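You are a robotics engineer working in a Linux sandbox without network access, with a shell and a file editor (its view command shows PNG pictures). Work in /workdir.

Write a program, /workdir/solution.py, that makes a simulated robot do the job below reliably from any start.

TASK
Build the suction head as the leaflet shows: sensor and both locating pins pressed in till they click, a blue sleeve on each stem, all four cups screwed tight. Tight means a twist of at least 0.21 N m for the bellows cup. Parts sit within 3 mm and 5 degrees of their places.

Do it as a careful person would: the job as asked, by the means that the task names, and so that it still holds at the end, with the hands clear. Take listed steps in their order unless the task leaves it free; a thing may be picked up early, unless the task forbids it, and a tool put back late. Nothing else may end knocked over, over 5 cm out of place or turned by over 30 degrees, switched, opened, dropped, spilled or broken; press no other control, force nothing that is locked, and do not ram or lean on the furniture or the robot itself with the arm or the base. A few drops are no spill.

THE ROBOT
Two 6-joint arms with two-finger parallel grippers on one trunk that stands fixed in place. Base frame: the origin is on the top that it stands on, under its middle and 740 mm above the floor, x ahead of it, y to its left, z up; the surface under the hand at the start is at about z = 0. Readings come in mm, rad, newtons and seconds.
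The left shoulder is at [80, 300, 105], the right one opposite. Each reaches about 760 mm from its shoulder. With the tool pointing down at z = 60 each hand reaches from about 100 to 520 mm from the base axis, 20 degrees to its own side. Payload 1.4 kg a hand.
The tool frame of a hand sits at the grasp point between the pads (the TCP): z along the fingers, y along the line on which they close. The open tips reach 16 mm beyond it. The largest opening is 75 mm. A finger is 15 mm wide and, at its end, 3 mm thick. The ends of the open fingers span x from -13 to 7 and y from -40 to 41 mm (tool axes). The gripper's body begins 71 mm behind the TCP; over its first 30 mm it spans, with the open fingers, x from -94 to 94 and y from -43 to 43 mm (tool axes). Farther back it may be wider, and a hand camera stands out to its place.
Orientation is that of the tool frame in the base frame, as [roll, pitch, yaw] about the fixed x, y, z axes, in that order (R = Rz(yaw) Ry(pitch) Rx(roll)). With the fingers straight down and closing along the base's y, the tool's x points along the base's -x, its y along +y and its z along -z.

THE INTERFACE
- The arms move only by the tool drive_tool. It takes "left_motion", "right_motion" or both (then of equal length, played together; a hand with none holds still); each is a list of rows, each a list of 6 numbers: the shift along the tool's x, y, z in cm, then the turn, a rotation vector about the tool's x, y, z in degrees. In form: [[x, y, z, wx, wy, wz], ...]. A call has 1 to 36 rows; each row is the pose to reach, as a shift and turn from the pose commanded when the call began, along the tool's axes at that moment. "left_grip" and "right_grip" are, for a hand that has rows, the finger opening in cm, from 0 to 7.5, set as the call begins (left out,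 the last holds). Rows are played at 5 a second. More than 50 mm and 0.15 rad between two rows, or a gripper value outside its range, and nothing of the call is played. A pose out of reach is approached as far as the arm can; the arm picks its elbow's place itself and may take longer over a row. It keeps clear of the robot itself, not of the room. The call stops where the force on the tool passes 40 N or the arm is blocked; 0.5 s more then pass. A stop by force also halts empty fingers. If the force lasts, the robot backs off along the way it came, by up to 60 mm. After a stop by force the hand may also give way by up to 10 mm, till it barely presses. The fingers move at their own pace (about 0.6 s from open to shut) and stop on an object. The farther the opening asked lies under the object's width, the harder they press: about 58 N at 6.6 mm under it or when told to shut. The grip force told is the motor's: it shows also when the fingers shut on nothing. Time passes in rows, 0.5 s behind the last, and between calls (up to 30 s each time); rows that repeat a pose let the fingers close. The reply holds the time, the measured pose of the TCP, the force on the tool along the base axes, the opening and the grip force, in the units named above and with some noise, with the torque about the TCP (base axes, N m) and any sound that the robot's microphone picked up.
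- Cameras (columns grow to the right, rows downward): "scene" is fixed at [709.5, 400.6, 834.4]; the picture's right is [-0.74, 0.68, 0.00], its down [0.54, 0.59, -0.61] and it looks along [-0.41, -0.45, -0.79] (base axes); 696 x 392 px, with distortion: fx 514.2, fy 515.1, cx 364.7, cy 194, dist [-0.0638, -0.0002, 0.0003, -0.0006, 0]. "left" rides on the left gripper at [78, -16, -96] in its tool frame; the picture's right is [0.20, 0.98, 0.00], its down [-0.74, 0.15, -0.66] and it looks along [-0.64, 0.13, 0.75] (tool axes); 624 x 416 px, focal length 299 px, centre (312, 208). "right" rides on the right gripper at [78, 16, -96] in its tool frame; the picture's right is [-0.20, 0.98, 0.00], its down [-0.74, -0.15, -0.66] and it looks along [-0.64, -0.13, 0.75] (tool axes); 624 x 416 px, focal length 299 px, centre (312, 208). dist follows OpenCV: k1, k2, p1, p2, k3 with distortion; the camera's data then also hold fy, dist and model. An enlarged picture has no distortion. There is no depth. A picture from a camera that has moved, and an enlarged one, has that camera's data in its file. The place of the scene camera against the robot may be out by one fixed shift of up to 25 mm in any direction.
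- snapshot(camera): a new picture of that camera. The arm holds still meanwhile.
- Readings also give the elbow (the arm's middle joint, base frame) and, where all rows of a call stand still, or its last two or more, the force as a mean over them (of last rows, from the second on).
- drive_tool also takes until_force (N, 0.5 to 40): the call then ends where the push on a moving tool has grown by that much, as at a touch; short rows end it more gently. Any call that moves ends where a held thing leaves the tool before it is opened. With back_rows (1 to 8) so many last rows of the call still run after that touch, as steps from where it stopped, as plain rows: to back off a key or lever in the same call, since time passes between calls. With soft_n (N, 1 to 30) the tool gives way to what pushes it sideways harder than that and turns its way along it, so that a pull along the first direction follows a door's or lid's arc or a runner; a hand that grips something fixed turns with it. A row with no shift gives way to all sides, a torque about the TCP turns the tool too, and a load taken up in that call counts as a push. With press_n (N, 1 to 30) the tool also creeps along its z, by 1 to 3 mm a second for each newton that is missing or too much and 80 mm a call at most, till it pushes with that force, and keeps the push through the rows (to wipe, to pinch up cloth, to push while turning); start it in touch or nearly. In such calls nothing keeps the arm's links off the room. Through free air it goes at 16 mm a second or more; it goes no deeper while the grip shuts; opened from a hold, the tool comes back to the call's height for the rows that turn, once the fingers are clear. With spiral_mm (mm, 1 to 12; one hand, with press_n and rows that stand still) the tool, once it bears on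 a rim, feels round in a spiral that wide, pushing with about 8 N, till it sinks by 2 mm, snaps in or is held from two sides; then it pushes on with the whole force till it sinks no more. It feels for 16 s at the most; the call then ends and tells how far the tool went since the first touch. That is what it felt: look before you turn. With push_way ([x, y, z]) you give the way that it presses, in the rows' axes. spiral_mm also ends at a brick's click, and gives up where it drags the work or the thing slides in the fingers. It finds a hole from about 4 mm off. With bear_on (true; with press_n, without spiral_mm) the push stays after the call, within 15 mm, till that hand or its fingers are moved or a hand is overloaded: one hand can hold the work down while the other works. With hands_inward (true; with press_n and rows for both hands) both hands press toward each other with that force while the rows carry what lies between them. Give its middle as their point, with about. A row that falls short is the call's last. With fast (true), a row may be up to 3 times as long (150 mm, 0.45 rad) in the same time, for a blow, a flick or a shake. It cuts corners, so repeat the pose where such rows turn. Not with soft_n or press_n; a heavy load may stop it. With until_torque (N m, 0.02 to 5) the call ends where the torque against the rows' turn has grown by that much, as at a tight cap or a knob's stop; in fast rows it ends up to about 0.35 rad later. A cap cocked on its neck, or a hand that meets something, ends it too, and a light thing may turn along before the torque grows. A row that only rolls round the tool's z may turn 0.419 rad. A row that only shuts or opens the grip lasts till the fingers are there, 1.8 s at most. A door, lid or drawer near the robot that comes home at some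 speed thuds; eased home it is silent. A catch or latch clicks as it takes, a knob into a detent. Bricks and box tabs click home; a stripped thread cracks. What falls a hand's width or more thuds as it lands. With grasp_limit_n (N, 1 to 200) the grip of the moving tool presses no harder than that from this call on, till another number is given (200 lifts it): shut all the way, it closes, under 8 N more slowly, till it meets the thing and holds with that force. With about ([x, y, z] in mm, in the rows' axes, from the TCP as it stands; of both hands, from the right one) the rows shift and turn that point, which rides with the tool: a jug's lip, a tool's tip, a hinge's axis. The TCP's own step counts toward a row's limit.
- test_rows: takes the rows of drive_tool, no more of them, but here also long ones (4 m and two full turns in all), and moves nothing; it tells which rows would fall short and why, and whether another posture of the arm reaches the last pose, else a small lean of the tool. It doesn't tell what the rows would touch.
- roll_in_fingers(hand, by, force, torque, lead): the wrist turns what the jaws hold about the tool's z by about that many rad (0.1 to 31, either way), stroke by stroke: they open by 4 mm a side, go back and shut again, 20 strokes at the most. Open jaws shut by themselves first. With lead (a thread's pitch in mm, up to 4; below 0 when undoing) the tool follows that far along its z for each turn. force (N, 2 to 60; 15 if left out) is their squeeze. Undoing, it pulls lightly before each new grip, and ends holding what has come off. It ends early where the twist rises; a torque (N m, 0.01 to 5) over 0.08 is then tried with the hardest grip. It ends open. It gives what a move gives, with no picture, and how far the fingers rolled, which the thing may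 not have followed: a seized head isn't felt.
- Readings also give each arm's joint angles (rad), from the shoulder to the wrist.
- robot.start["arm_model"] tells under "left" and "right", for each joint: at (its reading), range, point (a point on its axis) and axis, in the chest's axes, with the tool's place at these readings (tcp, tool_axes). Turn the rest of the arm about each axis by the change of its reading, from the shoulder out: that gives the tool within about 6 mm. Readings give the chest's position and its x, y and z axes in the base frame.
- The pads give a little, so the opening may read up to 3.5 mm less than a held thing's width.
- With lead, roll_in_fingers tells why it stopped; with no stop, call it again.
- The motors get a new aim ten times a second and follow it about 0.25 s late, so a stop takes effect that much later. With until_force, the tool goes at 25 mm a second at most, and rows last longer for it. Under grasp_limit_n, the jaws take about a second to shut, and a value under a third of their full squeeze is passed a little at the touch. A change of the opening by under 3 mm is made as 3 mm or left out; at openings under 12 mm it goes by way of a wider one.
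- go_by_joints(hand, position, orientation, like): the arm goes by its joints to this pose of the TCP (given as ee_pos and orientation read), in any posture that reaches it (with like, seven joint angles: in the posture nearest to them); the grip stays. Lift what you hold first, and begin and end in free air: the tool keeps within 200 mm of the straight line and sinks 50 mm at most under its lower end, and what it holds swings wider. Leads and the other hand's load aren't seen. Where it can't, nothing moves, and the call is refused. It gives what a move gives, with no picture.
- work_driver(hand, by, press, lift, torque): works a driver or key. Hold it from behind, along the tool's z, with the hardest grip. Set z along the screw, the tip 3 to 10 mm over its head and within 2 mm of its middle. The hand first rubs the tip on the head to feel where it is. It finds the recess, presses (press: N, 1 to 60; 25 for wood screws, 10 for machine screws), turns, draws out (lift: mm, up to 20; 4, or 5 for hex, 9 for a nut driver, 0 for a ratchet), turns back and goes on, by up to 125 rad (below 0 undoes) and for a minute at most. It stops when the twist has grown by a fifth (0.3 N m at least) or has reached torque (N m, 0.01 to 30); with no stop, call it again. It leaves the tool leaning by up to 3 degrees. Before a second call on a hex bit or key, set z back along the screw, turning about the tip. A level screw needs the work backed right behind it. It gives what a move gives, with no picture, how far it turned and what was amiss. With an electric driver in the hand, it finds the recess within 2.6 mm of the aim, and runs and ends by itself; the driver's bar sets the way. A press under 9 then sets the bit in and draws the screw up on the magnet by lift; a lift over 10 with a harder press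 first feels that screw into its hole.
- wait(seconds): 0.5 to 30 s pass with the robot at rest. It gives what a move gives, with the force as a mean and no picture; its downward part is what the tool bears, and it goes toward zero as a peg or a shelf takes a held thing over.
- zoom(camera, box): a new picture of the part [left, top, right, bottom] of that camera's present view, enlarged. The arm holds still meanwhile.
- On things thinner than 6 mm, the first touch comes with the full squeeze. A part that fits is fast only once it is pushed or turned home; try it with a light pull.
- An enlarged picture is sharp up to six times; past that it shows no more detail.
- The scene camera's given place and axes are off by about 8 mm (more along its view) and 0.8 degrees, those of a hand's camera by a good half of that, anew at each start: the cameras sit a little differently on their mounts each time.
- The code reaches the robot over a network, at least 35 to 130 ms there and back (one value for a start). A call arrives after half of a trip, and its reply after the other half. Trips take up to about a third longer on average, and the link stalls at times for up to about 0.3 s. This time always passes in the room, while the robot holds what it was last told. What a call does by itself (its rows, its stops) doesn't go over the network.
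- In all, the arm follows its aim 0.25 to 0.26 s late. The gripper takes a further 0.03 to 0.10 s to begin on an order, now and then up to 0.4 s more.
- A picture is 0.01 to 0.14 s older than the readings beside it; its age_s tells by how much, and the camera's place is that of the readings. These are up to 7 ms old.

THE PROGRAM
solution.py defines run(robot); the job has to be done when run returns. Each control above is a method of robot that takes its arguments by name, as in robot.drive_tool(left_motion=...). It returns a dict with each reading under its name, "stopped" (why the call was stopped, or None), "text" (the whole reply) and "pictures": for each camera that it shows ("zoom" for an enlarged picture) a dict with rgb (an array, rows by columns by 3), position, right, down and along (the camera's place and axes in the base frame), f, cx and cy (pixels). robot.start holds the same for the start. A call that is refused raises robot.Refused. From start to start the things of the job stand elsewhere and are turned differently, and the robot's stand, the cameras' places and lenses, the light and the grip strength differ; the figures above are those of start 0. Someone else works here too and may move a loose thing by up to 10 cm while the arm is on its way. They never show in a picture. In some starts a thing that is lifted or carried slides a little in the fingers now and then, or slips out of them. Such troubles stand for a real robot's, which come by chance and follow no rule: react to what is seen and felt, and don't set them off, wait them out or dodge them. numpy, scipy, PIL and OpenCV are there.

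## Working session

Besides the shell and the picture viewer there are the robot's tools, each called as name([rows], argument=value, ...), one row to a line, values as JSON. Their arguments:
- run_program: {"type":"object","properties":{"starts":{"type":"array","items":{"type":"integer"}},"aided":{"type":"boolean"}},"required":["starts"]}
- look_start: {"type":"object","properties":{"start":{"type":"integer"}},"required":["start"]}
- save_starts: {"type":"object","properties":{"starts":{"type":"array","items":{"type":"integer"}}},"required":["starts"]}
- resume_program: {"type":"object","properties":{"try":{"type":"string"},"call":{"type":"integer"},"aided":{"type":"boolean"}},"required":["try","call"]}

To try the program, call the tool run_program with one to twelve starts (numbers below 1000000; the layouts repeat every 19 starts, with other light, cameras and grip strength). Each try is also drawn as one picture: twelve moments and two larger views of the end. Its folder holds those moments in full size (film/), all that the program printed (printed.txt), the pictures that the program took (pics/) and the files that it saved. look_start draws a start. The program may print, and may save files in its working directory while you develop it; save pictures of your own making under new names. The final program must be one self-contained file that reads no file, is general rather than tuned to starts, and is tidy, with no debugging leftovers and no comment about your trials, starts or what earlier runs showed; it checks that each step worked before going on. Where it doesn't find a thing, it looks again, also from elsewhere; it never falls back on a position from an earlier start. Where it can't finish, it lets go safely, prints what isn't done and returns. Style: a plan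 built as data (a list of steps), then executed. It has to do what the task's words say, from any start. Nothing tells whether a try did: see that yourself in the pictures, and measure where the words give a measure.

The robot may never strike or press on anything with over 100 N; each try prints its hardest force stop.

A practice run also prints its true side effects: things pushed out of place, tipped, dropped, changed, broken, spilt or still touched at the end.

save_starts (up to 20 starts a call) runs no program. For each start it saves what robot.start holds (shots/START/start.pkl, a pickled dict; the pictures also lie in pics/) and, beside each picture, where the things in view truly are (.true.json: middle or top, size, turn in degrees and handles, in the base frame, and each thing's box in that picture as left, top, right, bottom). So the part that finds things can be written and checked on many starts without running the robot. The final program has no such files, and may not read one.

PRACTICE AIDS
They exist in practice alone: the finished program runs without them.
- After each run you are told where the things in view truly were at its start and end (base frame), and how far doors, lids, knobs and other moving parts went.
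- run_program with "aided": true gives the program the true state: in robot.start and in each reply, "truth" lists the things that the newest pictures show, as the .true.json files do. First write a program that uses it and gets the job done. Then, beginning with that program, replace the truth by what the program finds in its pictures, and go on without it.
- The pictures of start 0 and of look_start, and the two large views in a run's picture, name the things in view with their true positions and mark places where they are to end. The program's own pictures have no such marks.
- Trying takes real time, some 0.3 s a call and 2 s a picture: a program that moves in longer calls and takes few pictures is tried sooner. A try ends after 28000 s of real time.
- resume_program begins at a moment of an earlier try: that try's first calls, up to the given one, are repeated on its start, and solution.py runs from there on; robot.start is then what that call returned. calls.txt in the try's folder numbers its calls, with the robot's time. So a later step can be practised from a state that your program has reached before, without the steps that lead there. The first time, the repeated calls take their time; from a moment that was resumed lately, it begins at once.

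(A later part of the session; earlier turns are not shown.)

```bash
cd /workdir && cat src/e_reach.py src/f_bench.py
```

```text
# ---------------------------------------------------------------- the arms' geometry
# A posture is six angles: swing, shoulder, elbow, wrist pitch, wrist tilt, roll.

BASES = {"left": np.array([60.0, 300.0, 105.0]), "right": np.array([60.0, -300.0, 105.0])}
SHOULDER_OUT, UPPER_ARM, FOREARM, WRIST_DROP = 20.0, 264.0, np.array([245.0, 0, 60.0]), 74.0
WRIST_TO_TCP = np.array([44.0, 0, 166.3])
LOWEST = np.array([-2.5, -0.45, 0.75, -1.536, -1.5, -2.059])
HIGHEST = np.array([2.5, 2.059, 3.054, 1.536, 1.5, 2.059])
LEVERS = np.array([380.0, 380, 330, 240, 170, 110])
DOWN = np.diag([-1.0, 1, -1])


def turns(axis, angles):
    return Rotation.from_euler(axis, np.reshape(angles, (-1, 1))).as_matrix()


def links(hand, postures):
    """Points of the arm from the shoulder out, the wrist's axes and the tool's pose for each posture."""
    q = np.atleast_2d(postures)
    swing = turns("z", q[:, 0])
    shoulder = BASES[hand] + swing[:, :, 0] * SHOULDER_OUT
    elbow = shoulder + (swing @ turns("y", q[:, 1]))[:, :, 2] * UPPER_ARM
    forearm_axes = swing @ turns("y", q[:, 1] + q[:, 2] - np.pi / 2)
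    crook, knuckle = elbow + forearm_axes[:, :, 2] * FOREARM[2], elbow + forearm_axes @ FOREARM
    wrist_axes = swing @ turns("y", q[:, 1:4].sum(1) - np.pi)
    wrist = knuckle - wrist_axes[:, :, 2] * WRIST_DROP
    tool = np.tile(np.eye(4), (len(q), 1, 1))
    tool[:, :3, :3] = wrist_axes @ turns("x", q[:, 4]) @ turns("z", q[:, 5]) @ DOWN
    tool[:, :3, 3] = wrist + tool[:, :3, :3] @ WRIST_TO_TCP
    return shoulder, elbow, crook, knuckle, wrist, wrist_axes, tool


def tool_of(hand, posture):
    return links(hand, posture)[-1][0]


def posture_of(hand, tool):
    """The posture that puts the tool there, or None; joint ends are not looked at."""
    wrist = tool[:3, 3] - tool[:3, :3] @ WRIST_TO_TCP - BASES[hand]
    swing = bearing(wrist)
    rest = turn("z", -swing) @ tool[:3, :3] @ DOWN
    pitch = np.arctan2(rest[0, 2], rest[2, 2])
    out = norm(wrist[:2]) - SHOULDER_OUT + WRIST_DROP * np.sin(pitch)
    high = wrist[2] + WRIST_DROP * np.cos(pitch)
    span = np.hypot(out, high)
    cosine = (UPPER_ARM ** 2 + span ** 2 - FOREARM @ FOREARM) / (2 * UPPER_ARM * span)
    if abs(cosine) >= 1:
        return None
    shoulder = np.arctan2(out, high) - np.arccos(cosine)
    elbow = (np.arctan2(out - UPPER_ARM * np.sin(shoulder), high - UPPER_ARM * np.cos(shoulder))
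             + np.arctan2(FOREARM[2], FOREARM[0]) - shoulder)
    return np.array([swing, shoulder, elbow, pitch + np.pi - shoulder - elbow,
                     -np.arcsin(rest[1, 2]), np.arctan2(rest[1, 0], rest[1, 1])])


def leeway(posture):
    """How far the posture is from the joints' ends; a nearly straight elbow counts as an end."""
    return min((posture - LOWEST).min(), (HIGHEST - posture).min())


def hand_axes(heading, lean=0.0):
    """Tool axes with the camera looking along the heading and the fingers leaning that way."""
    return turn("z", heading) @ turn("y", -lean) @ DOWN


def hand_balls(hand, opening):
    """Balls (x, y, z, radius) that fill the gripper and its camera, in the tool's frame."""
    balls = []
    for z, back, thick in [(14.5, -4, 3), (8, -10, 4), (1, -17, 5.5), (-7, -28, 6.5), (-16, -42, 9),
                           (-27, -60, 13), (-40, -86, 19), (-54, -84, 25)]:
        for x in np.linspace(back, 7 - thick / 2, 2 + int(-back / (thick + 3))):
            balls += [(x, side * (opening + thick) / 2, z, thick / 2) for side in (-1, 1)]
    wide = max(opening / 2 + 25, 43) - 16
    balls += [(x, y, -76, 19) for x in (-79, -55, -31, -7) for y in np.linspace(-wide, wide, 4)]
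    balls += [(-44, 0, z, 35) for z in (-110, -140)] + [(-82, 0, -105, 18)]
    camera = np.array([85, 17 if hand == "right" else -17, -104])
    balls += [(*(camera + k * (np.array([-15, 0, -125]) - camera)), 9) for k in (0.25, 0.5, 0.75)]
    return np.array(balls + [(*camera, 19)], float)


def arm_balls(hand, postures, carried):
    """Centres and radii of balls that fill the arm; those carried by the tool come first."""
    shoulder, elbow, crook, knuckle, wrist, wrist_axes, tool = links(hand, postures)
    moved = np.einsum("nij,kj->nki", tool[:, :3, :3], carried[:, :3]) + tool[:, None, :3, 3]
    rest = [(wrist, 40), (wrist + 62 * wrist_axes[:, :, 0], 38)]
    rest += [(elbow, 48)] + [(crook + k * (knuckle - crook), 48) for k in np.linspace(0, 1, 7)]
    rest += [(shoulder + k * (elbow - shoulder), 42) for k in (-0.3, 0, 0.2, 0.4, 0.6, 0.8)]
    centres = np.concatenate([moved, np.stack([c for c, _ in rest], 1)], 1)
    return centres, np.r_[carried[:, 3], [r for _, r in rest]]


class Obstacles:
    """What an arm has to keep off: convex blocks, upright posts and balls."""

    def __init__(self):
        self.blocks, self.posts, self.balls = [], [], np.zeros((0, 4))

    def add_block(self, place, faces):
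        """Faces are (outward normal, distance from the origin) in the block's own frame."""
        normals = np.array([n for n, _ in faces], float) @ place[:3, :3].T
        self.blocks.append((normals, np.array([d for _, d in faces]) + normals @ place[:3, 3]))

    def add_box(self, place, half_x, half_y, depth=99.0):
        """The place is that of the middle of its top."""
        self.add_block(place, [((1, 0, 0), half_x), ((-1, 0, 0), half_x), ((0, 1, 0), half_y),
                               ((0, -1, 0), half_y), (UP, 0), (-UP, depth)])

    def add_post(self, position, radius, top):
        self.posts.append((position[0], position[1], radius, top))

    def distance(self, points, reach=150.0):
        """The distance of each point from the nearest obstacle, up to the reach."""
        flat = points.reshape(-1, 3)
        least = np.full(len(flat), reach)
        low, high = flat.min(0) - reach, flat.max(0) + reach
        for normals, offsets in self.blocks:
            least = np.minimum(least, (flat @ normals.T - offsets).max(1))
        for x, y, radius, top in self.posts:
            if low[0] < x < high[0] and low[1] < y < high[1] and low[2] < top:
                aside, above = np.hypot(flat[:, 0] - x, flat[:, 1] - y) - radius, flat[:, 2] - top
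                least = np.minimum(least, np.where((aside > 0) & (above > 0), np.hypot(aside, above),
                                                   np.maximum(aside, above)))
        for ball in self.balls[((self.balls[:, :3] > low) & (self.balls[:, :3] < high)).all(1)]:
            least = np.minimum(least, norm(flat - ball[:3]) - ball[3])
        return least.reshape(points.shape[:-1])

    def clearance(self, arm, postures, carried, floor=0.0):
        """The least gap of the arm in each posture to the obstacles, the floor and itself.

        The fingertips may come close to the table itself.
        """
        centres, radii = arm.fill(postures, carried)
        moving, upper_arm = centres[:, :-6], centres[:, None, -6:]
        above = moving[..., 2] - floor + 12 * (radii[:-6] < 3.5) * (floor == 0)
        gaps = np.minimum(self.distance(moving, 100.0), above) - radii[:-6]
        bulky = np.flatnonzero(carried[:, 3] > 9)
        own = norm(centres[:, bulky, None] - upper_arm) - radii[bulky, None] - radii[-1]
        return np.minimum(gaps.min(1), own.min((1, 2)))


def travel(a, b):
    """About how far the hand goes between two postures."""
    return norm((np.asarray(a) - b) * LEVERS)


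def between(a, b, step):
    return np.linspace(a, b, 2 + int(travel(a, b) / step))


def find_way(clearance, start, goal, wanted=22.0):
    """Postures that lead from start to goal with a gap that grows to the wanted one, or None."""
    ends = np.minimum(clearance(np.array([start, goal])), wanted) - 1.5

    def is_free(postures):
        needed = np.minimum(ends[0] + 0.1 * travel(postures, start), ends[1] + 0.1 * travel(postures, goal))
        return clearance(postures) >= np.minimum(needed, wanted)

    if is_free(between(start, goal, 10)).all():
        return [start, goal]
    random = np.random.default_rng(0)
    for spread in (40, 80, 140, 220):
        share = np.clip(random.uniform(-0.3, 1.3, (300, 1)), 0, 1)
        scatter = random.normal(size=(300, 6)) * random.uniform(0.3, 1, (300, 1)) * [0.6, 1, 1, 0.7, 0.15, 0.5]
        nodes = np.clip(start + share * (goal - start) + scatter * spread / LEVERS, LOWEST + 0.06, HIGHEST - 0.06)
        nodes = np.vstack([start, goal, nodes[is_free(nodes)][:70]])
        cost, known = travel(nodes[:, None], nodes[None]) + 25.0, set()
        for _ in range(250):
            before = dijkstra(cost, indices=1, return_predecessors=True)[1]
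            if before[0] < 0:
                break
            route = [0]
            while route[-1] != 1:
                route.append(before[route[-1]])
            for a, b in zip(route, route[1:]):
                if (a, b) not in known and not is_free(between(nodes[a], nodes[b], 10)).all():
                    cost[a, b] = cost[b, a] = np.inf
                    break
                known.add((a, b))
            else:
                return list(nodes[route])
    return None


# ---------------------------------------------------------------- finding things on the bench

class Colours:
    """How much each pixel of a view looks like the mat and like the things on it, 0 to 1."""

    def __init__(self, view):
        self.view = view
        green, blue, light = view.ratio(1, 0), view.ratio(2, 1), np.log(view.smooth + 8)
        mat = (green > 0.2) & (blue < 0.25)
        mat = mat if mat.mean() > 0.01 else green >= np.median(green)
        green = green / max(np.median(green[mat]), 0.25)
        blue, light = blue - np.median(blue[mat]), light - np.median(light[mat], 0)
        dim = np.clip(-light[..., 2] / 0.2 - 1.5, 0, 1)
        self.blue = np.clip((blue - 0.12 - 0.2 * dim) / 0.15, 0, 1)
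        self.mat = np.clip((green - 0.3) / 0.3, 0, 1) * (1 - self.blue)
        self.orange = view.orange()
        plain = (1 - self.mat) * (1 - self.blue) * (1 - self.orange)
        self.pale = plain * np.clip(light[..., 0] / 0.4 - 1, 0, 1)
        self.dark = plain * np.clip(-light[..., 1] / 0.3, 0, 1)

    def shown(self, feature):
        """The feature where nothing known stands in the way, else 0."""
        return feature * (self.view.blocked == 0)

    # A mark is (feature, points of a thing, weight): what the picture has to show at these points.

    def plate_marks(self):
        return [(self.shown(self.orange - self.pale - self.mat), patch(88, 54, PLATE_TOP, 13), 1.0),
                (self.shown(self.orange), patch(102, 68, PLATE_TOP - 6, 9, rim=True), -0.6)]

    def leaflet_marks(self):
        points = patch(200, 138, 0, 17) + (0, BOARD_HEIGHT / 2, 0)
        tint = sum(depth * ((np.abs(points[:, 0] - u) < width / 2) & (np.abs(points[:, 1] - v) < height / 2))
                   for u, v, width, height, depth in DRAWINGS)
        board, mat = apply(BOARD, points).round(3), self.shown(self.mat)
        return [(self.shown(self.orange), board, 6 * (tint - 0.25)), (mat, board, -2.0),
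                (mat, patch(200, 0, 0, 20) + (0, -108, 0), 0.15)]

    def holder_marks(self, with_sensor):
        cap = ring(3, HOLDER_TOP - HOLDER_DEPTH + SENSOR.height - 1, 3)[0]
        return [(self.shown(self.pale - self.mat), patch(76, 24, HOLDER_TOP, 9), 1.0),
                (self.shown(self.pale - 0.3 * self.mat), patch(92, 40, HOLDER_TOP - 8, 9, rim=True), -0.8),
                (self.shown(self.orange) - 0.7, cap, 0.4 * with_sensor)]

    def part_marks(self, kind):
        if kind is SLEEVES:
            body = np.vstack([ring(7, z, 5)[0] for z in (3, 11, 20)])
            return [(self.shown(self.blue - self.mat), body, 1.0), (self.blue, ring(32, 11, 10)[0], -1.0)]
        body = np.vstack([ring(r, z, 6)[0] for r, z in ((8, 20), (8, 28), (11, 36), (4, 36))])
        around = np.vstack([ring(r, 22, 12)[0] for r in (36, 44)])
        return [(self.shown(self.dark - self.mat), body, 1.0), (0.3 * self.mat - 3 * self.dark, around, 1.0)]


def patch(half_x, half_y, z, step, rim=False):
    """Points that fill a level rectangle, or only its rim."""
    xs, ys = (np.linspace(-half, half, 1 + int(2 * half / step)) for half in (half_x, half_y))
    return np.array([(x, y, z) for x in xs for y in ys if not rim or abs(x) == half_x or abs(y) == half_y])


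def placings(view, marks, middle, span, step, yaws):
    """A thing's scores at the flat poses round the middle, as [yaw, x, y], and the steps in x and y."""
    border = int(max(norm(points[:, :2]).max() for _, points, _ in marks) / step) + 1
    steps = np.arange(-int(span / step) - border, int(span / step) + border + 1) * step
    ground = np.stack(np.meshgrid(middle[0] + steps, middle[1] + steps, 0, indexing="ij"), -1)[:, :, 0]
    size = len(steps) - 2 * border
    scores = np.zeros((len(yaws), size, size), np.float32)
    for feature, points, weight in marks:
        weights = np.broadcast_to(np.float32(weight / len(points)), len(points))
        for z in np.unique(points[:, 2]):
            level, chosen = view.read(feature, ground + UP * z), points[:, 2] == z
            for score, yaw in zip(scores, yaws):
                cells = np.rint(points[chosen] @ turn("z", yaw).T / step).astype(int) + border
                for (i, j, _), share in zip(cells, weights[chosen]):
                    score += share * level[i:i + size, j:j + size]
    return scores, steps[border:-border]


def best_placing(view, marks, middle, span, step, yaws):
    """The flat pose that scores best, refined on a finer grid, and its score."""
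    for _ in range(2):
        scores, steps = placings(view, marks, middle, span, step, yaws)
        k, i, j = np.unravel_index(scores.argmax(), scores.shape)
        middle, yaw = (middle[0] + steps[i], middle[1] + steps[j]), yaws[k]
        span, step, yaws = 2 * step, step / 3, yaw + np.linspace(-6, 6, 9) * DEG
    return flat_pose(*middle, yaw), float(scores.max())


def guesses(view, marks, step, degrees):
    """A thing's best placings ahead of the robot, one for every 30 degrees by which it may be turned."""
    return [best_placing(view, marks, (350, 0), 480, step, yaws)
            for yaws in np.arange(0, degrees, 6).reshape(-1, 5) * DEG]


def overlooks(view, point):
    """Whether the view looks down on the point steeply enough to place things there."""
    return unit(view.camera[:3, 3] - point)[2] > 0.35


def score_at(view, marks, place):
    return sum(np.mean(view.read(feature, apply(place, points)) * weight) for feature, points, weight in marks)


def peaks(view, marks, middle, span, least):
    """The places of a round thing that score above the least, with their scores, best first."""
    scores, steps = placings(view, marks, middle, span, 3.0, [0.0])
    scores, found = cv2.GaussianBlur(scores[0], (0, 0), 0.8), []
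    while scores.max() > least:
        i, j = np.unravel_index(scores.argmax(), scores.shape)
        found.append((np.array([middle[0] + steps[i], middle[1] + steps[j], 0.0]), float(scores.max())))
        cv2.circle(scores, (int(j), int(i)), 8, 0.0, -1)
    return found


# ---------------------------------------------------------------- what is known of the bench

@dataclass(eq=False)
class Part:
    """A part that is not yet built in. It rests on the spot, which is off by up to doubt."""
    kind: Kind
    spot: np.ndarray
    doubt: float
    heading: float = 0.0
    tip: float = 0.0
    slot: float = None
    failures: int = 0
    barred: tuple = ()

    @property
    def place(self):
        return self.kind.resting(self.spot, self.heading, self.tip)

    @property
    def middle(self):
        return apply(self.place, UP * self.kind.shape.height / 2)

    @property
    def top(self):
        return 2 * self.middle[2] - self.spot[2]

    @property
    def lying(self):
        return np.sin(self.tip) > 0.5

    def hull(self):
        return apply(self.place, self.kind.shape.hull())


class Bench:
    """The plate (the pose of its top), the leaflet, the holder and the parts, as last seen."""

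    def __init__(self):
        self.plate = self.leaflet = self.holder = None
        self.plate_guesses, self.leaflet_guesses, self.holder_missed = [], [], True
        self.parts, self.built, self.fallen, self.walls = [], {}, [], []
        self.ground = [base[:2] for base in BASES.values()]
        self.doubt = 30.0

    def fixtures(self):
        """The turned things on the plate, in its frame."""
        return ([(STEM, pose((*seat, 0))) for seat in STEM_PLACES if (CUPS, seat) not in self.built]
                + [(kind.shape, pose((*seat, height))) for (kind, seat), height in self.built.items()])

    def screens(self, frame, without):
        """What may hide a part from a camera, as shapes with their poses in the frame."""
        body = [(PLATE_BLOCK, np.eye(4)), (FLANGE, pose(-UP * PLATE_TOP))]
        things = [(shape, self.plate @ place) for shape, place in body + self.fixtures()]
        things += [(part.kind.shape, part.place) for part in self.parts if part not in without]
        return [(shape, inverse(frame) @ place) for shape, place in things if norm((place - frame)[:3, 3]) < 250]

    def set_holder(self, place, doubt):
        if self.holder is None:
            self.parts += [Part(PINS if slot else SENSORS, place[:3, 3], doubt, slot=slot) for slot in HOLDER_SLOTS]
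        elif place[:3, 0] @ self.holder[:3, 0] < 0:
            place = place @ flat_pose(0, 0, np.pi)
        self.holder, self.holder_missed = place, False
        for part in self.parts:
            if part.slot is not None:
                part.spot, part.doubt = apply(place, (part.slot, 0, -HOLDER_DEPTH)), doubt

    def find_plate(self, view):
        """Finds the plate and the leaflet that faces it, in this view or in earlier ones.

        Returns how plainly the two show, 0 to 1.
        """
        colours, pairs = Colours(view), []
        self.plate_guesses += guesses(view, colours.plate_marks(), 9, 180)
        self.leaflet_guesses += guesses(view, colours.leaflet_marks(), 12, 360)
        for (plate, score), (leaflet, leaflet_score) in itertools.product(self.plate_guesses, self.leaflet_guesses):
            (along, _, _, aside), (_, _, _, behind) = (inverse(leaflet) @ plate)[:2]
            facing = abs(along) > 0.9 and abs(aside) < 300 and 150 < -behind < 400
            pairs.append(((score, facing * leaflet_score / 0.6), plate @ flat_pose(0, 0, np.pi * (along < 0)), leaflet))
        scores, plate, self.leaflet = max(pairs, key=lambda pair: sum(pair[0]))
        self.plate = shifted(plate, UP * PLATE_TOP)
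        self.scores = scores  #DEV
        log('found', *scores, self.plate[:2, 3], bearing(self.plate[:, 0]) / DEG, self.leaflet[:2, 3], bearing(self.leaflet[:, 0]) / DEG)  #DEV
        return min(scores)

    def set_walls(self, balls):
        """Takes walls to stand behind the leaflet and at the bench's end, but beyond these balls."""
        along, back = self.plate[:3, :2].T
        nearest = [(back, back @ self.leaflet[:3, 3] + 100), (along, along @ self.plate[:3, 3] + 630)]
        self.walls = [(way, max(far, (balls[:, :3] @ way + balls[:, 3]).max() + 12)) for way, far in nearest]

    def block_plate(self, view):
        view.block(apply(self.plate, np.vstack([PLATE.corners, PLATE.corners - UP * 22])))
        for side in (-1, 1):
            view.block(apply(self.plate, FITTING * (side, 1, 1)))
        for shape, place in self.fixtures():
            view.block(apply(self.plate @ place, shape.hull()))

    def follow_leaflet(self, view):
        """Places the leaflet anew from a view that shows much of it."""
        self.block_plate(view)
        self.leaflet = self.followed(view, Colours(view).leaflet_marks(), self.leaflet, 12, 0.3, 0.03)
        log('leaflet', score_at(view, Colours(view).leaflet_marks(), self.leaflet), self.leaflet[:2, 3], bearing(self.leaflet[:, 0]) / DEG)  #DEV

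    def survey(self, view, doubt):
        """Takes in what a view shows of the holder and the parts."""
        colours = Colours(view)
        self.block_plate(view)
        view.block(apply(self.leaflet, LEAFLET_CORNERS * (1.04, 1.08, 1.02)))
        self.survey_holder(view, colours, doubt)
        self.block_parts(view, [part for part in self.parts if part.kind in (SENSORS, PINS) or part.tip])
        for kind, least in ((SLEEVES, 0.4), (CUPS, 0.7)):
            self.survey_parts(view, colours, kind, least, doubt)

    @staticmethod
    def followed(view, marks, place, step, least, gain):
        """The place of a thing that may have been moved: a new one only if that fits plainly better."""
        yaws = bearing(place[:, 0]) + np.arange(-42, 43, 6) * DEG
        found, score = best_placing(view, marks, place[:2, 3], 130, step, yaws)
        return found if score > max(least, score_at(view, marks, place) + gain) else place

    def survey_holder(self, view, colours, doubt):
        marks = colours.holder_marks(self.holder is None or any(part.slot == 0 for part in self.parts))
        if self.holder_missed:
            place, score = best_placing(view, marks, self.plate[:2, 3], 450, 6, np.arange(0, 180, 7.5) * DEG)
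            if score < 0.42 or not self.is_on_table(place[:3, 3], beside_holder=False):
                return
            self.set_holder(shifted(place, UP * HOLDER_TOP), doubt)
        known = flat_pose(*self.holder[:2, 3], bearing(self.holder[:, 0]))
        place = self.followed(view, marks, known, 6, 0.42, 0.15)
        if place is not known:
            self.set_holder(shifted(place, UP * HOLDER_TOP), doubt)
        view.block(apply(self.holder, HOLDER.hull() * 1.05))

    def block_parts(self, view, parts):
        for part in parts:
            view.block(apply(part.place, part.kind.shape.hull() * (1.4, 1.4, 1.05)))

    def is_on_table(self, position, beside_holder=True):
        """Whether a loose part can stand there: ahead of the robot, beside its feet, and not far from the plate."""
        x, y, _ = apply(inverse(self.plate), position)
        on_foot = norm(position[:2]) < 58 or abs(position[0] - 60) < 44 and abs(abs(position[1]) - 300) < 108
        taken = [(self.plate, (50, 50)), (self.leaflet, (205, 90))]
        if beside_holder and not self.holder_missed:
            taken.append((self.holder, HOLDER.half + 6))
        covered = any((np.abs(apply(inverse(at), position)[:2]) < half).all() for at, half in taken)
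        return position[0] > -60 and not on_foot and not covered and abs(x) < 480 and -340 < y < 300

    def survey_parts(self, view, colours, kind, least, doubt):
        seen = []
        for position, _ in peaks(view, colours.part_marks(kind), self.plate[:2, 3], 540, least):
            if not overlooks(view, position + UP * kind.shape.height) or not self.is_on_table(position):
                continue
            known = [(norm((p.middle - position)[:2]), p) for p in self.parts if p.kind is kind and p not in seen]
            gap, part = min(known, key=lambda pair: pair[0], default=(np.inf, None))
            if gap > 32:
                part = Part(kind, position, doubt)
                self.parts.append(part)
            elif not part.tip and (doubt < part.doubt or gap > 2.5 * doubt):
                part.spot, part.doubt = position, doubt
            seen.append(part)
        bare = colours.shown(colours.mat)
        for part in [p for p in self.parts if p.kind is kind and p not in seen]:
            misplaced = part.doubt >= 5 and not self.is_on_table(part.spot)
            if misplaced or view.read(bare, part.middle + patch(6, 6, 0, 4)).mean() > 0.85:
                self.parts.remove(part)

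    def forget_doubtful(self):
        """Drops the standing sleeves and cups that were never measured closely, so that they are looked for anew."""
        self.parts = [part for part in self.parts if part.doubt < 5 or part.slot is not None or part.tip]

    def unknown_things(self, view):
        """Spots on the table and on the plate where the view shows something that is not known to be there."""
        colours = Colours(view)
        self.block_parts(view, self.parts)
        for shape, place in self.fixtures():
            view.block(apply(self.plate @ place, shape.hull() * (1.25, 1.25, 1.03)))
        top = apply(self.plate, PLATE.corners * 0.97)
        on_plate = colours.shown(1 - colours.orange) * view.covered_by(top)
        self.block_plate(view)
        view.block(apply(self.leaflet, LEAFLET_CORNERS * (1.02, 1.04, 1.02)))
        if self.holder is not None:
            view.block(apply(self.holder, HOLDER.hull() * 1.05))
        found = []
        for level, odd, least in ((0.0, colours.shown(1 - colours.mat), 0.4), (PLATE_TOP, on_plate, 0.3)):
            marks = [(odd, np.vstack([ring(r, level + 9, 4)[0] for r in (3, 7)]), 1.0), (odd, ring(42, level + 9, 10)[0], -1.5)]
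            for spot, score in peaks(view, marks, self.plate[:2, 3], 120 if level else 540, least):
                inside = (np.abs(apply(inverse(self.plate), spot)[:2]) < PLATE.half).all()
                if inside if level else self.is_on_table(spot):
                    found.append((score, spot + UP * level))
        return [spot for _, spot in sorted(found, key=lambda pair: -pair[0])]

    def recognised(self, view, kind, spot, doubt):
        """The part of this kind that the view shows resting near the spot in whatever way, or None."""
        def tried(heading, tip):
            def place_of(x):
                return inverse(view.camera) @ kind.resting(spot + x[:3], heading + x[3], tip)

            shape = Group([(kind.shape, np.eye(4))], self.screens(kind.resting(spot, heading, tip), ()))
            turning = 0.11 if tip == np.pi / 2 else 1e-4
            fit = find_edges([view], shape, place_of, np.zeros(4), np.array([25, 25, 1, turning]),
                             grid((24, 1), (24, 1), 0, (turning, 0.1)), (6, 4, 3, 2), keep=1)
            tried.log.append((fit.share, fit.count, heading + fit.x[3], tip, shape, fit))  #DEV
            return fit.share * (fit.count > 40), Part(kind, spot + fit.x[:3], doubt, heading + fit.x[3], tip)

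        tried.log = []  #DEV
        ways = [(0.0, 0.0)] + [(0.0, np.pi)] * (kind is CUPS) + [(k * np.pi / 10, np.pi / 2) for k in range(20)]
        share, part = max((tried(*way) for way in ways), key=lambda pair: pair[0])
        tried.log.sort(key=lambda e: -e[0]); log('recognised', kind.name, part.spot.round(), [(round(float(e[0]), 2), e[1], round(e[2] / DEG), round(e[3] / DEG)) for e in tried.log[:4]], show=([view], *tried.log[0][4:]))  #DEV
        return part if share > 0.5 else None

    def obstacles(self, without=None):
        """What the arms keep off, but for one part or what stands at one seat."""
        found = Obstacles()
        grow = self.doubt
        found.add_box(self.plate, PLATE.half[0] + grow, PLATE.half[1] + grow, 20)
        found.add_box(self.plate, FITTING[:, 0].max() + grow, 8 + grow, 20)
        found.add_post(self.plate[:3, 3], FLANGE.radius, FLANGE.height)
        for shape, place in self.fixtures():
            top = apply(self.plate @ place, UP * shape.height)
            if tuple(place[:2, 3]) != without:
                found.add_post(top, shape.radius + grow, top[2])
        found.add_block(self.leaflet, [(normal, far + 8 + 0.6 * grow) for normal, far in LEAFLET_FACES])
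        for normal, distance in self.walls:
            found.add_block(np.eye(4), [(-normal, -distance)])
        if self.holder is not None:
            found.add_box(self.holder, *HOLDER.half)
        for part in self.parts:
            if part is not without:
                shape = part.kind.shape
                for height in np.linspace(3, shape.height - 3, 5) if part.lying else [0]:
                    found.add_post(apply(part.place, UP * height), shape.radius + part.doubt / 2, part.top)
        for base in BASES.values():
            found.add_box(pose((base[0], base[1], 50)), 48, 112)
        found.add_post((0, 0), 52, 55)
        found.add_post((0, 0), 46, 125)
        found.balls = MAST[:9]
        return found
```

```bash
cd /workdir && cat src/g_arm.py
```

```text
# ---------------------------------------------------------------- one arm

FRICTION = np.array([3.0, 10.5, 9.5, 6.0, 5.0, 6.5]) / 1000
STIFFNESS = np.array([80.0, 80.0, 80.0, 10.0, 10.0, 10.0])
OPEN = 75.0
# What calibration finds: the joints' offsets, the tool's residual pose, and how the whole arm is
# shifted and turned about the place that its TCP has in the reference posture.
REFERENCE = np.array([0, 0.44, 1.35, 1.35, 0, 0])
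FAULTS_EXPECTED = np.array([[0, 0.019, 0, 0, 0, 0], [0, 0, -3, 0, -0.007, 0], [0, 0, 1, -0.002, -0.02, 0]])
FAULTS_SPREAD = np.array([[0.007, 0.008, 0.01, 0.045, 0.04, 0.04], [0.6, 0.6, 1.2, 0.004, 0.004, 0.004],
                          [1.5, 1.5, 1.5, 0.005, 0.006, 0.006]])


def frames_for(hand, faults):
    """The poses that go before and behind the arm's ideal one to give the tool's true pose."""
    end = small_pose(faults[1])
    ideal, faulty = tool_of(hand, REFERENCE), tool_of(hand, REFERENCE + faults[0]) @ end
    return pose(ideal[:3, 3]) @ small_pose(faults[2]) @ pose(-faulty[:3, 3]), end


def way_up(height, aside):
    """A shift to this height, which goes all the way aside in its first 12 mm."""
    return UP * height + np.multiply(aside, min(height / 12, 1))


class Arm:
    """An arm with soft joints. Its postures and poses are true ones: readings plus calibration."""

    def __init__(self, robot, hand):
        self.robot, self.hand = robot, hand
        self.forget_calibration()
        self.heard = ""
        self.take_readings(robot.start)
        self.aim, self.opening = self.read, OPEN
        self.told_mount = inverse(tool_of(hand, self.read)) @ View(robot.start["pictures"][hand]).told
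        self.mount, self.mount_fits = self.told_mount, []
        self.held = self.grip = self.taken_with = None

    def forget_calibration(self):
        self.faults, self.sightings = FAULTS_EXPECTED, []
        self.stand, self.end = frames_for(self.hand, self.faults)

    def take_readings(self, reply):
        axes = Rotation.from_euler("xyz", reply[self.hand + "_orientation"]).as_matrix()
        self.read = posture_of(self.hand, pose(reply[self.hand + "_ee_pos"], axes))
        self.width = reply[self.hand + "_width"]
        self.force = np.array(reply[self.hand + "_contact_force"])
        self.torque = np.array(reply[self.hand + "_wrist_torque"])
        self.heard += reply["text"].partition("heard")[2].split("\n")[0]

    @property
    def posture(self):
        return self.read + self.faults[0]

    @property
    def tool(self):
        return self.tool_in(self.posture)

    def tool_in(self, posture):
        return self.stand @ tool_of(self.hand, posture) @ self.end

    def posture_for(self, tool, tipping=0.0):
        """The posture for the tool's pose, tipped outward by up to so much if need be; or None."""
        axis = unit(np.cross(tool[:3, 3] - BASES[self.hand], UP))
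        for angle in np.arange(0, tipping + 1e-6, 2 * DEG):
            tipped = pose(tool[:3, 3], cv2.Rodrigues(axis * angle)[0] @ tool[:3, :3])
            posture = posture_of(self.hand, inverse(self.stand) @ tipped @ inverse(self.end))
            if posture is not None and leeway(posture - self.faults[0]) > 0.03:
                return posture
        return None

    def reach(self, tool):
        """The posture for a pose that has to be reached."""
        posture = self.posture_for(tool)
        if posture is None:
            raise Setback("a pose is out of reach")
        return posture

    def column(self, tool, heights, straight=0.0, aside=(0, 0, 0)):
        """Postures with the tool raised by these heights, unturned up to straight; or None."""
        postures = []
        for height in heights:
            tipping = 0.5 * DEG * max(height - straight, 0)
            postures.append(self.posture_for(shifted(tool, way_up(height, aside)), tipping))
            if postures[-1] is None:
                return None
        return postures

    def carried(self, opening, kind=None, grip=None):
        """Balls that fill the hand and what it holds."""
        balls = hand_balls(self.hand, opening)
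        if kind is not None:
            radius = kind.shape.radius
            axis = np.linspace(0.7 * radius, kind.shape.height - 0.7 * radius, 4)[:, None] * UP
            balls = np.vstack([balls, np.c_[apply(grip, axis), np.full(4, radius)]])
        return np.c_[apply(self.end, balls[:, :3]), balls[:, 3]]

    def fill(self, postures, carried):
        """Centres and radii of the balls that fill the arm in each posture."""
        centres, radii = arm_balls(self.hand, postures, carried)
        return apply(self.stand, centres), radii

    def balls(self, posture=None):
        """Balls that fill the whole arm in a posture, or as it stands."""
        centres, radii = self.fill(self.posture if posture is None else posture, self.carried(self.width))
        return np.vstack([np.c_[centres[0], radii], [(*BASES[self.hand][:2], 30, 50)]])

    # -- moving

    def rows_to(self, aims):
        back = inverse(tool_of(self.hand, self.aim))
        return [(six_of(back @ tool_of(self.hand, aim)) / np.repeat([10, DEG], 3)).round(4).tolist() for aim in aims]

    def is_let_through(self, path):
        """Whether the robot, which keeps clear of its own body, would let the arm follow the postures."""
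        lead_in = np.linspace(self.posture, path[0], 9)[1:]
        text = self.robot.test_rows(**{self.hand + "_motion": self.rows_to([*lead_in, *path] - self.faults[0])})["text"]
        short = re.findall(r"\d+", text.partition("fall short:")[2].partition("(")[0])
        return all(int(row) <= len(lead_in) for row in short)

    def drive(self, aims, opening=None, **options):
        """Commands the joints through these readings, one row each."""
        while len(aims):
            rows = list(itertools.takewhile(lambda row: norm(row[3:]) < 160, self.rows_to(aims[:36])))
            order = {self.hand + "_motion": rows}
            if opening is not None:
                self.opening, order[self.hand + "_grip"], opening = opening, float(opening) / 10, None
            reply = self.robot.drive_tool(**order, **options)
            self.take_readings(reply)
            self.aim, aims = aims[len(rows) - 1], aims[len(rows):]
            if reply["stopped"]:
                self.aim = self.read + self.lead_for((0, 0, 0), -self.force, -self.torque)
                raise Stop(f"the {self.hand} arm stopped: {reply['stopped']}")

    def follow(self, path, step=24.0, opening=None, push=None, **options):
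        """Leads the joints along the postures, each ahead by its friction.

        A push is a further lead of the joints, built up on the way; with one, the hand may be held back.
        """
        start = before = turning = self.posture
        slack = np.clip(self.aim - self.read, -FRICTION, FRICTION)
        lead, aims, way = self.aim - self.read - slack, [], np.sign(slack)
        for goal in path:
            count = int(max(travel(before, goal) / step, np.abs(goal - before).sum() / 0.13)) + 1
            for posture in np.linspace(before, goal, count + 1)[1:]:
                moving = np.abs(posture - before) > 2e-5
                turning = np.where(moving & (np.sign(posture - before) != way), before, turning)
                way = np.where(moving, np.sign(posture - before), way)
                slack = np.clip(slack + 60 * (posture - before), -FRICTION, FRICTION)
                aims.append(posture - self.faults[0] + slack)
                before = posture
        aims = np.array(aims) + np.linspace(lead, np.zeros(6) if push is None else push, len(aims) + 1)[1:]
        aims = np.clip(aims, LOWEST + [0, 0, -0.05, 0.004, 0.004, 0.004], HIGHEST - 0.004)
        self.drive(self.in_rows(aims) + [aims[-1]], opening, **options)
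        if push is None and norm(self.force) > 12 and norm((self.tool - self.tool_in(path[-1]))[:3, 3]) > 8:
            raise Stop(f"something holds the {self.hand} hand back")
        if push is None:
            sliding = ((self.posture - turning) * way > 1e-3) & ((self.posture != start) | (turning != start))
            self.aim = self.read + np.where(sliding, way * FRICTION, np.clip(self.aim - self.read, -FRICTION, FRICTION))

    def in_rows(self, aims, step=45.0):
        """The aims, with more between them where one row would be too long."""
        rows = [self.aim]
        for aim in aims:
            change = six_of(inverse(tool_of(self.hand, rows[-1])) @ tool_of(self.hand, aim))
            count = int(max(norm(change[:3]) / step, norm(change[3:]) / 0.14)) + 1
            rows += list(np.linspace(rows[-1], aim, count + 1)[1:])
        return rows[1:]

    def relax(self):
        """Stops bearing on anything."""
        self.follow([self.posture])

    def set_fingers(self, opening):
        self.drive([self.aim] * 3, opening)
        if opening:
            self.aim = self.read + np.clip(self.aim - self.read, -FRICTION, FRICTION)

    @property
    def is_empty(self):
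        return self.opening > 0 or self.width < 5

    def holds(self, kind):
        """Whether the fingers are shut on something as wide as a part of this kind."""
        return self.opening == 0 and abs(self.width + 1.4 - kind.width) < 2.2

    def lead_for(self, point, force=(0, 0, 0), torque=(0, 0, 0)):
        """How far the joints have to be led to bear on a point of the tool with a force and a torque."""
        tool = self.tool

        def motion(posture):
            moved = self.tool_in(posture)
            return np.r_[apply(moved, point) / 1000, six_of(moved @ inverse(tool))[3:]]

        return np.r_[force, torque] @ jacobian(motion, self.posture)[1] / STIFFNESS

    def ease_onto(self, tool):
        """Comes down to the pose so that every joint arrives as it moves when the tool goes on down."""
        ends = self.column(tool, (0, 6))
        if ends is None:
            raise Setback("a pose is out of reach")
        goal, way = ends[0], ends[0] - ends[1]
        lead_in = np.where(way >= 0, 1, -1) * np.maximum(np.abs(way), 2.5 / LEVERS)
        self.follow([goal - lead_in, goal - 0.5 * lead_in], step=5)
        self.follow([goal], step=3)

    # -- looking

    def look(self, box=None):
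        """The hand camera's picture, or an enlargement of a box of it."""
        view = View(picture_from(self.robot, self.hand, box))
        if box is None and len(self.mount_fits) < 3 and self.width > OPEN - 1:
            self.find_mount(view)
        view.camera = self.tool @ self.mount
        for hull in Fingers(self.width).hulls():
            view.block(apply(self.tool, hull), view.f / 150)
        return view

    def find_mount(self, view):
        """Finds how the camera sits on the hand from where it shows the open fingers."""
        fit = find_edges([view], Fingers(OPEN), lambda x: inverse(self.told_mount @ small_pose(x)), np.zeros(6),
                         np.array([3, 3, 5, 0.006, 0.006, 0.006]), grid((9, 1), (9, 1), (12, 4), 0, 0, 0))
        if fit.share > 0.7:
            self.mount_fits.append(fit.x)
            self.mount = self.told_mount @ small_pose(np.median(self.mount_fits, 0))

    def calibrate(self, plate, spread):
        """Fits the arm's faults and the plate's place to all sightings of the plate; returns that place."""
        def misfit(x):
            stand, end = frames_for(self.hand, x[:18].reshape(3, 6))
            cameras = stand @ links(self.hand, reads + x[:6])[-1] @ end @ self.mount
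            errors = inverse(plate @ flat_pose(*x[18:])) @ cameras @ seen
            gaps = np.c_[errors[:, :3, 3] / 0.6, Rotation.from_matrix(errors[:, :3, :3]).as_rotvec() / 0.004]
            return np.r_[(gaps * trust).ravel(),
                         (x - np.r_[FAULTS_EXPECTED.ravel(), 0, 0, 0]) / np.r_[FAULTS_SPREAD.ravel(), spread]]

        reads, seen = (np.array(column) for column in zip(*self.sightings))
        x, trust = np.r_[self.faults.ravel(), 0, 0, 0], np.ones((len(reads), 1))
        for _ in range(6):
            gaps, slope = jacobian(misfit, x, 1e-6)
            x = x - np.linalg.lstsq(slope, gaps, rcond=None)[0]
            left = misfit(x)[:-len(x)].reshape(-1, 6) / trust
            trust = (1 + np.mean(left ** 2, 1, keepdims=True) / 4) ** -0.4
        self.faults = x[:18].reshape(3, 6)
        self.stand, self.end = frames_for(self.hand, self.faults)
        DUMP['sightings', self.hand] = (list(self.sightings), self.mount, plate @ flat_pose(*x[18:]))  #DEV
        return plate @ flat_pose(*x[18:])
```

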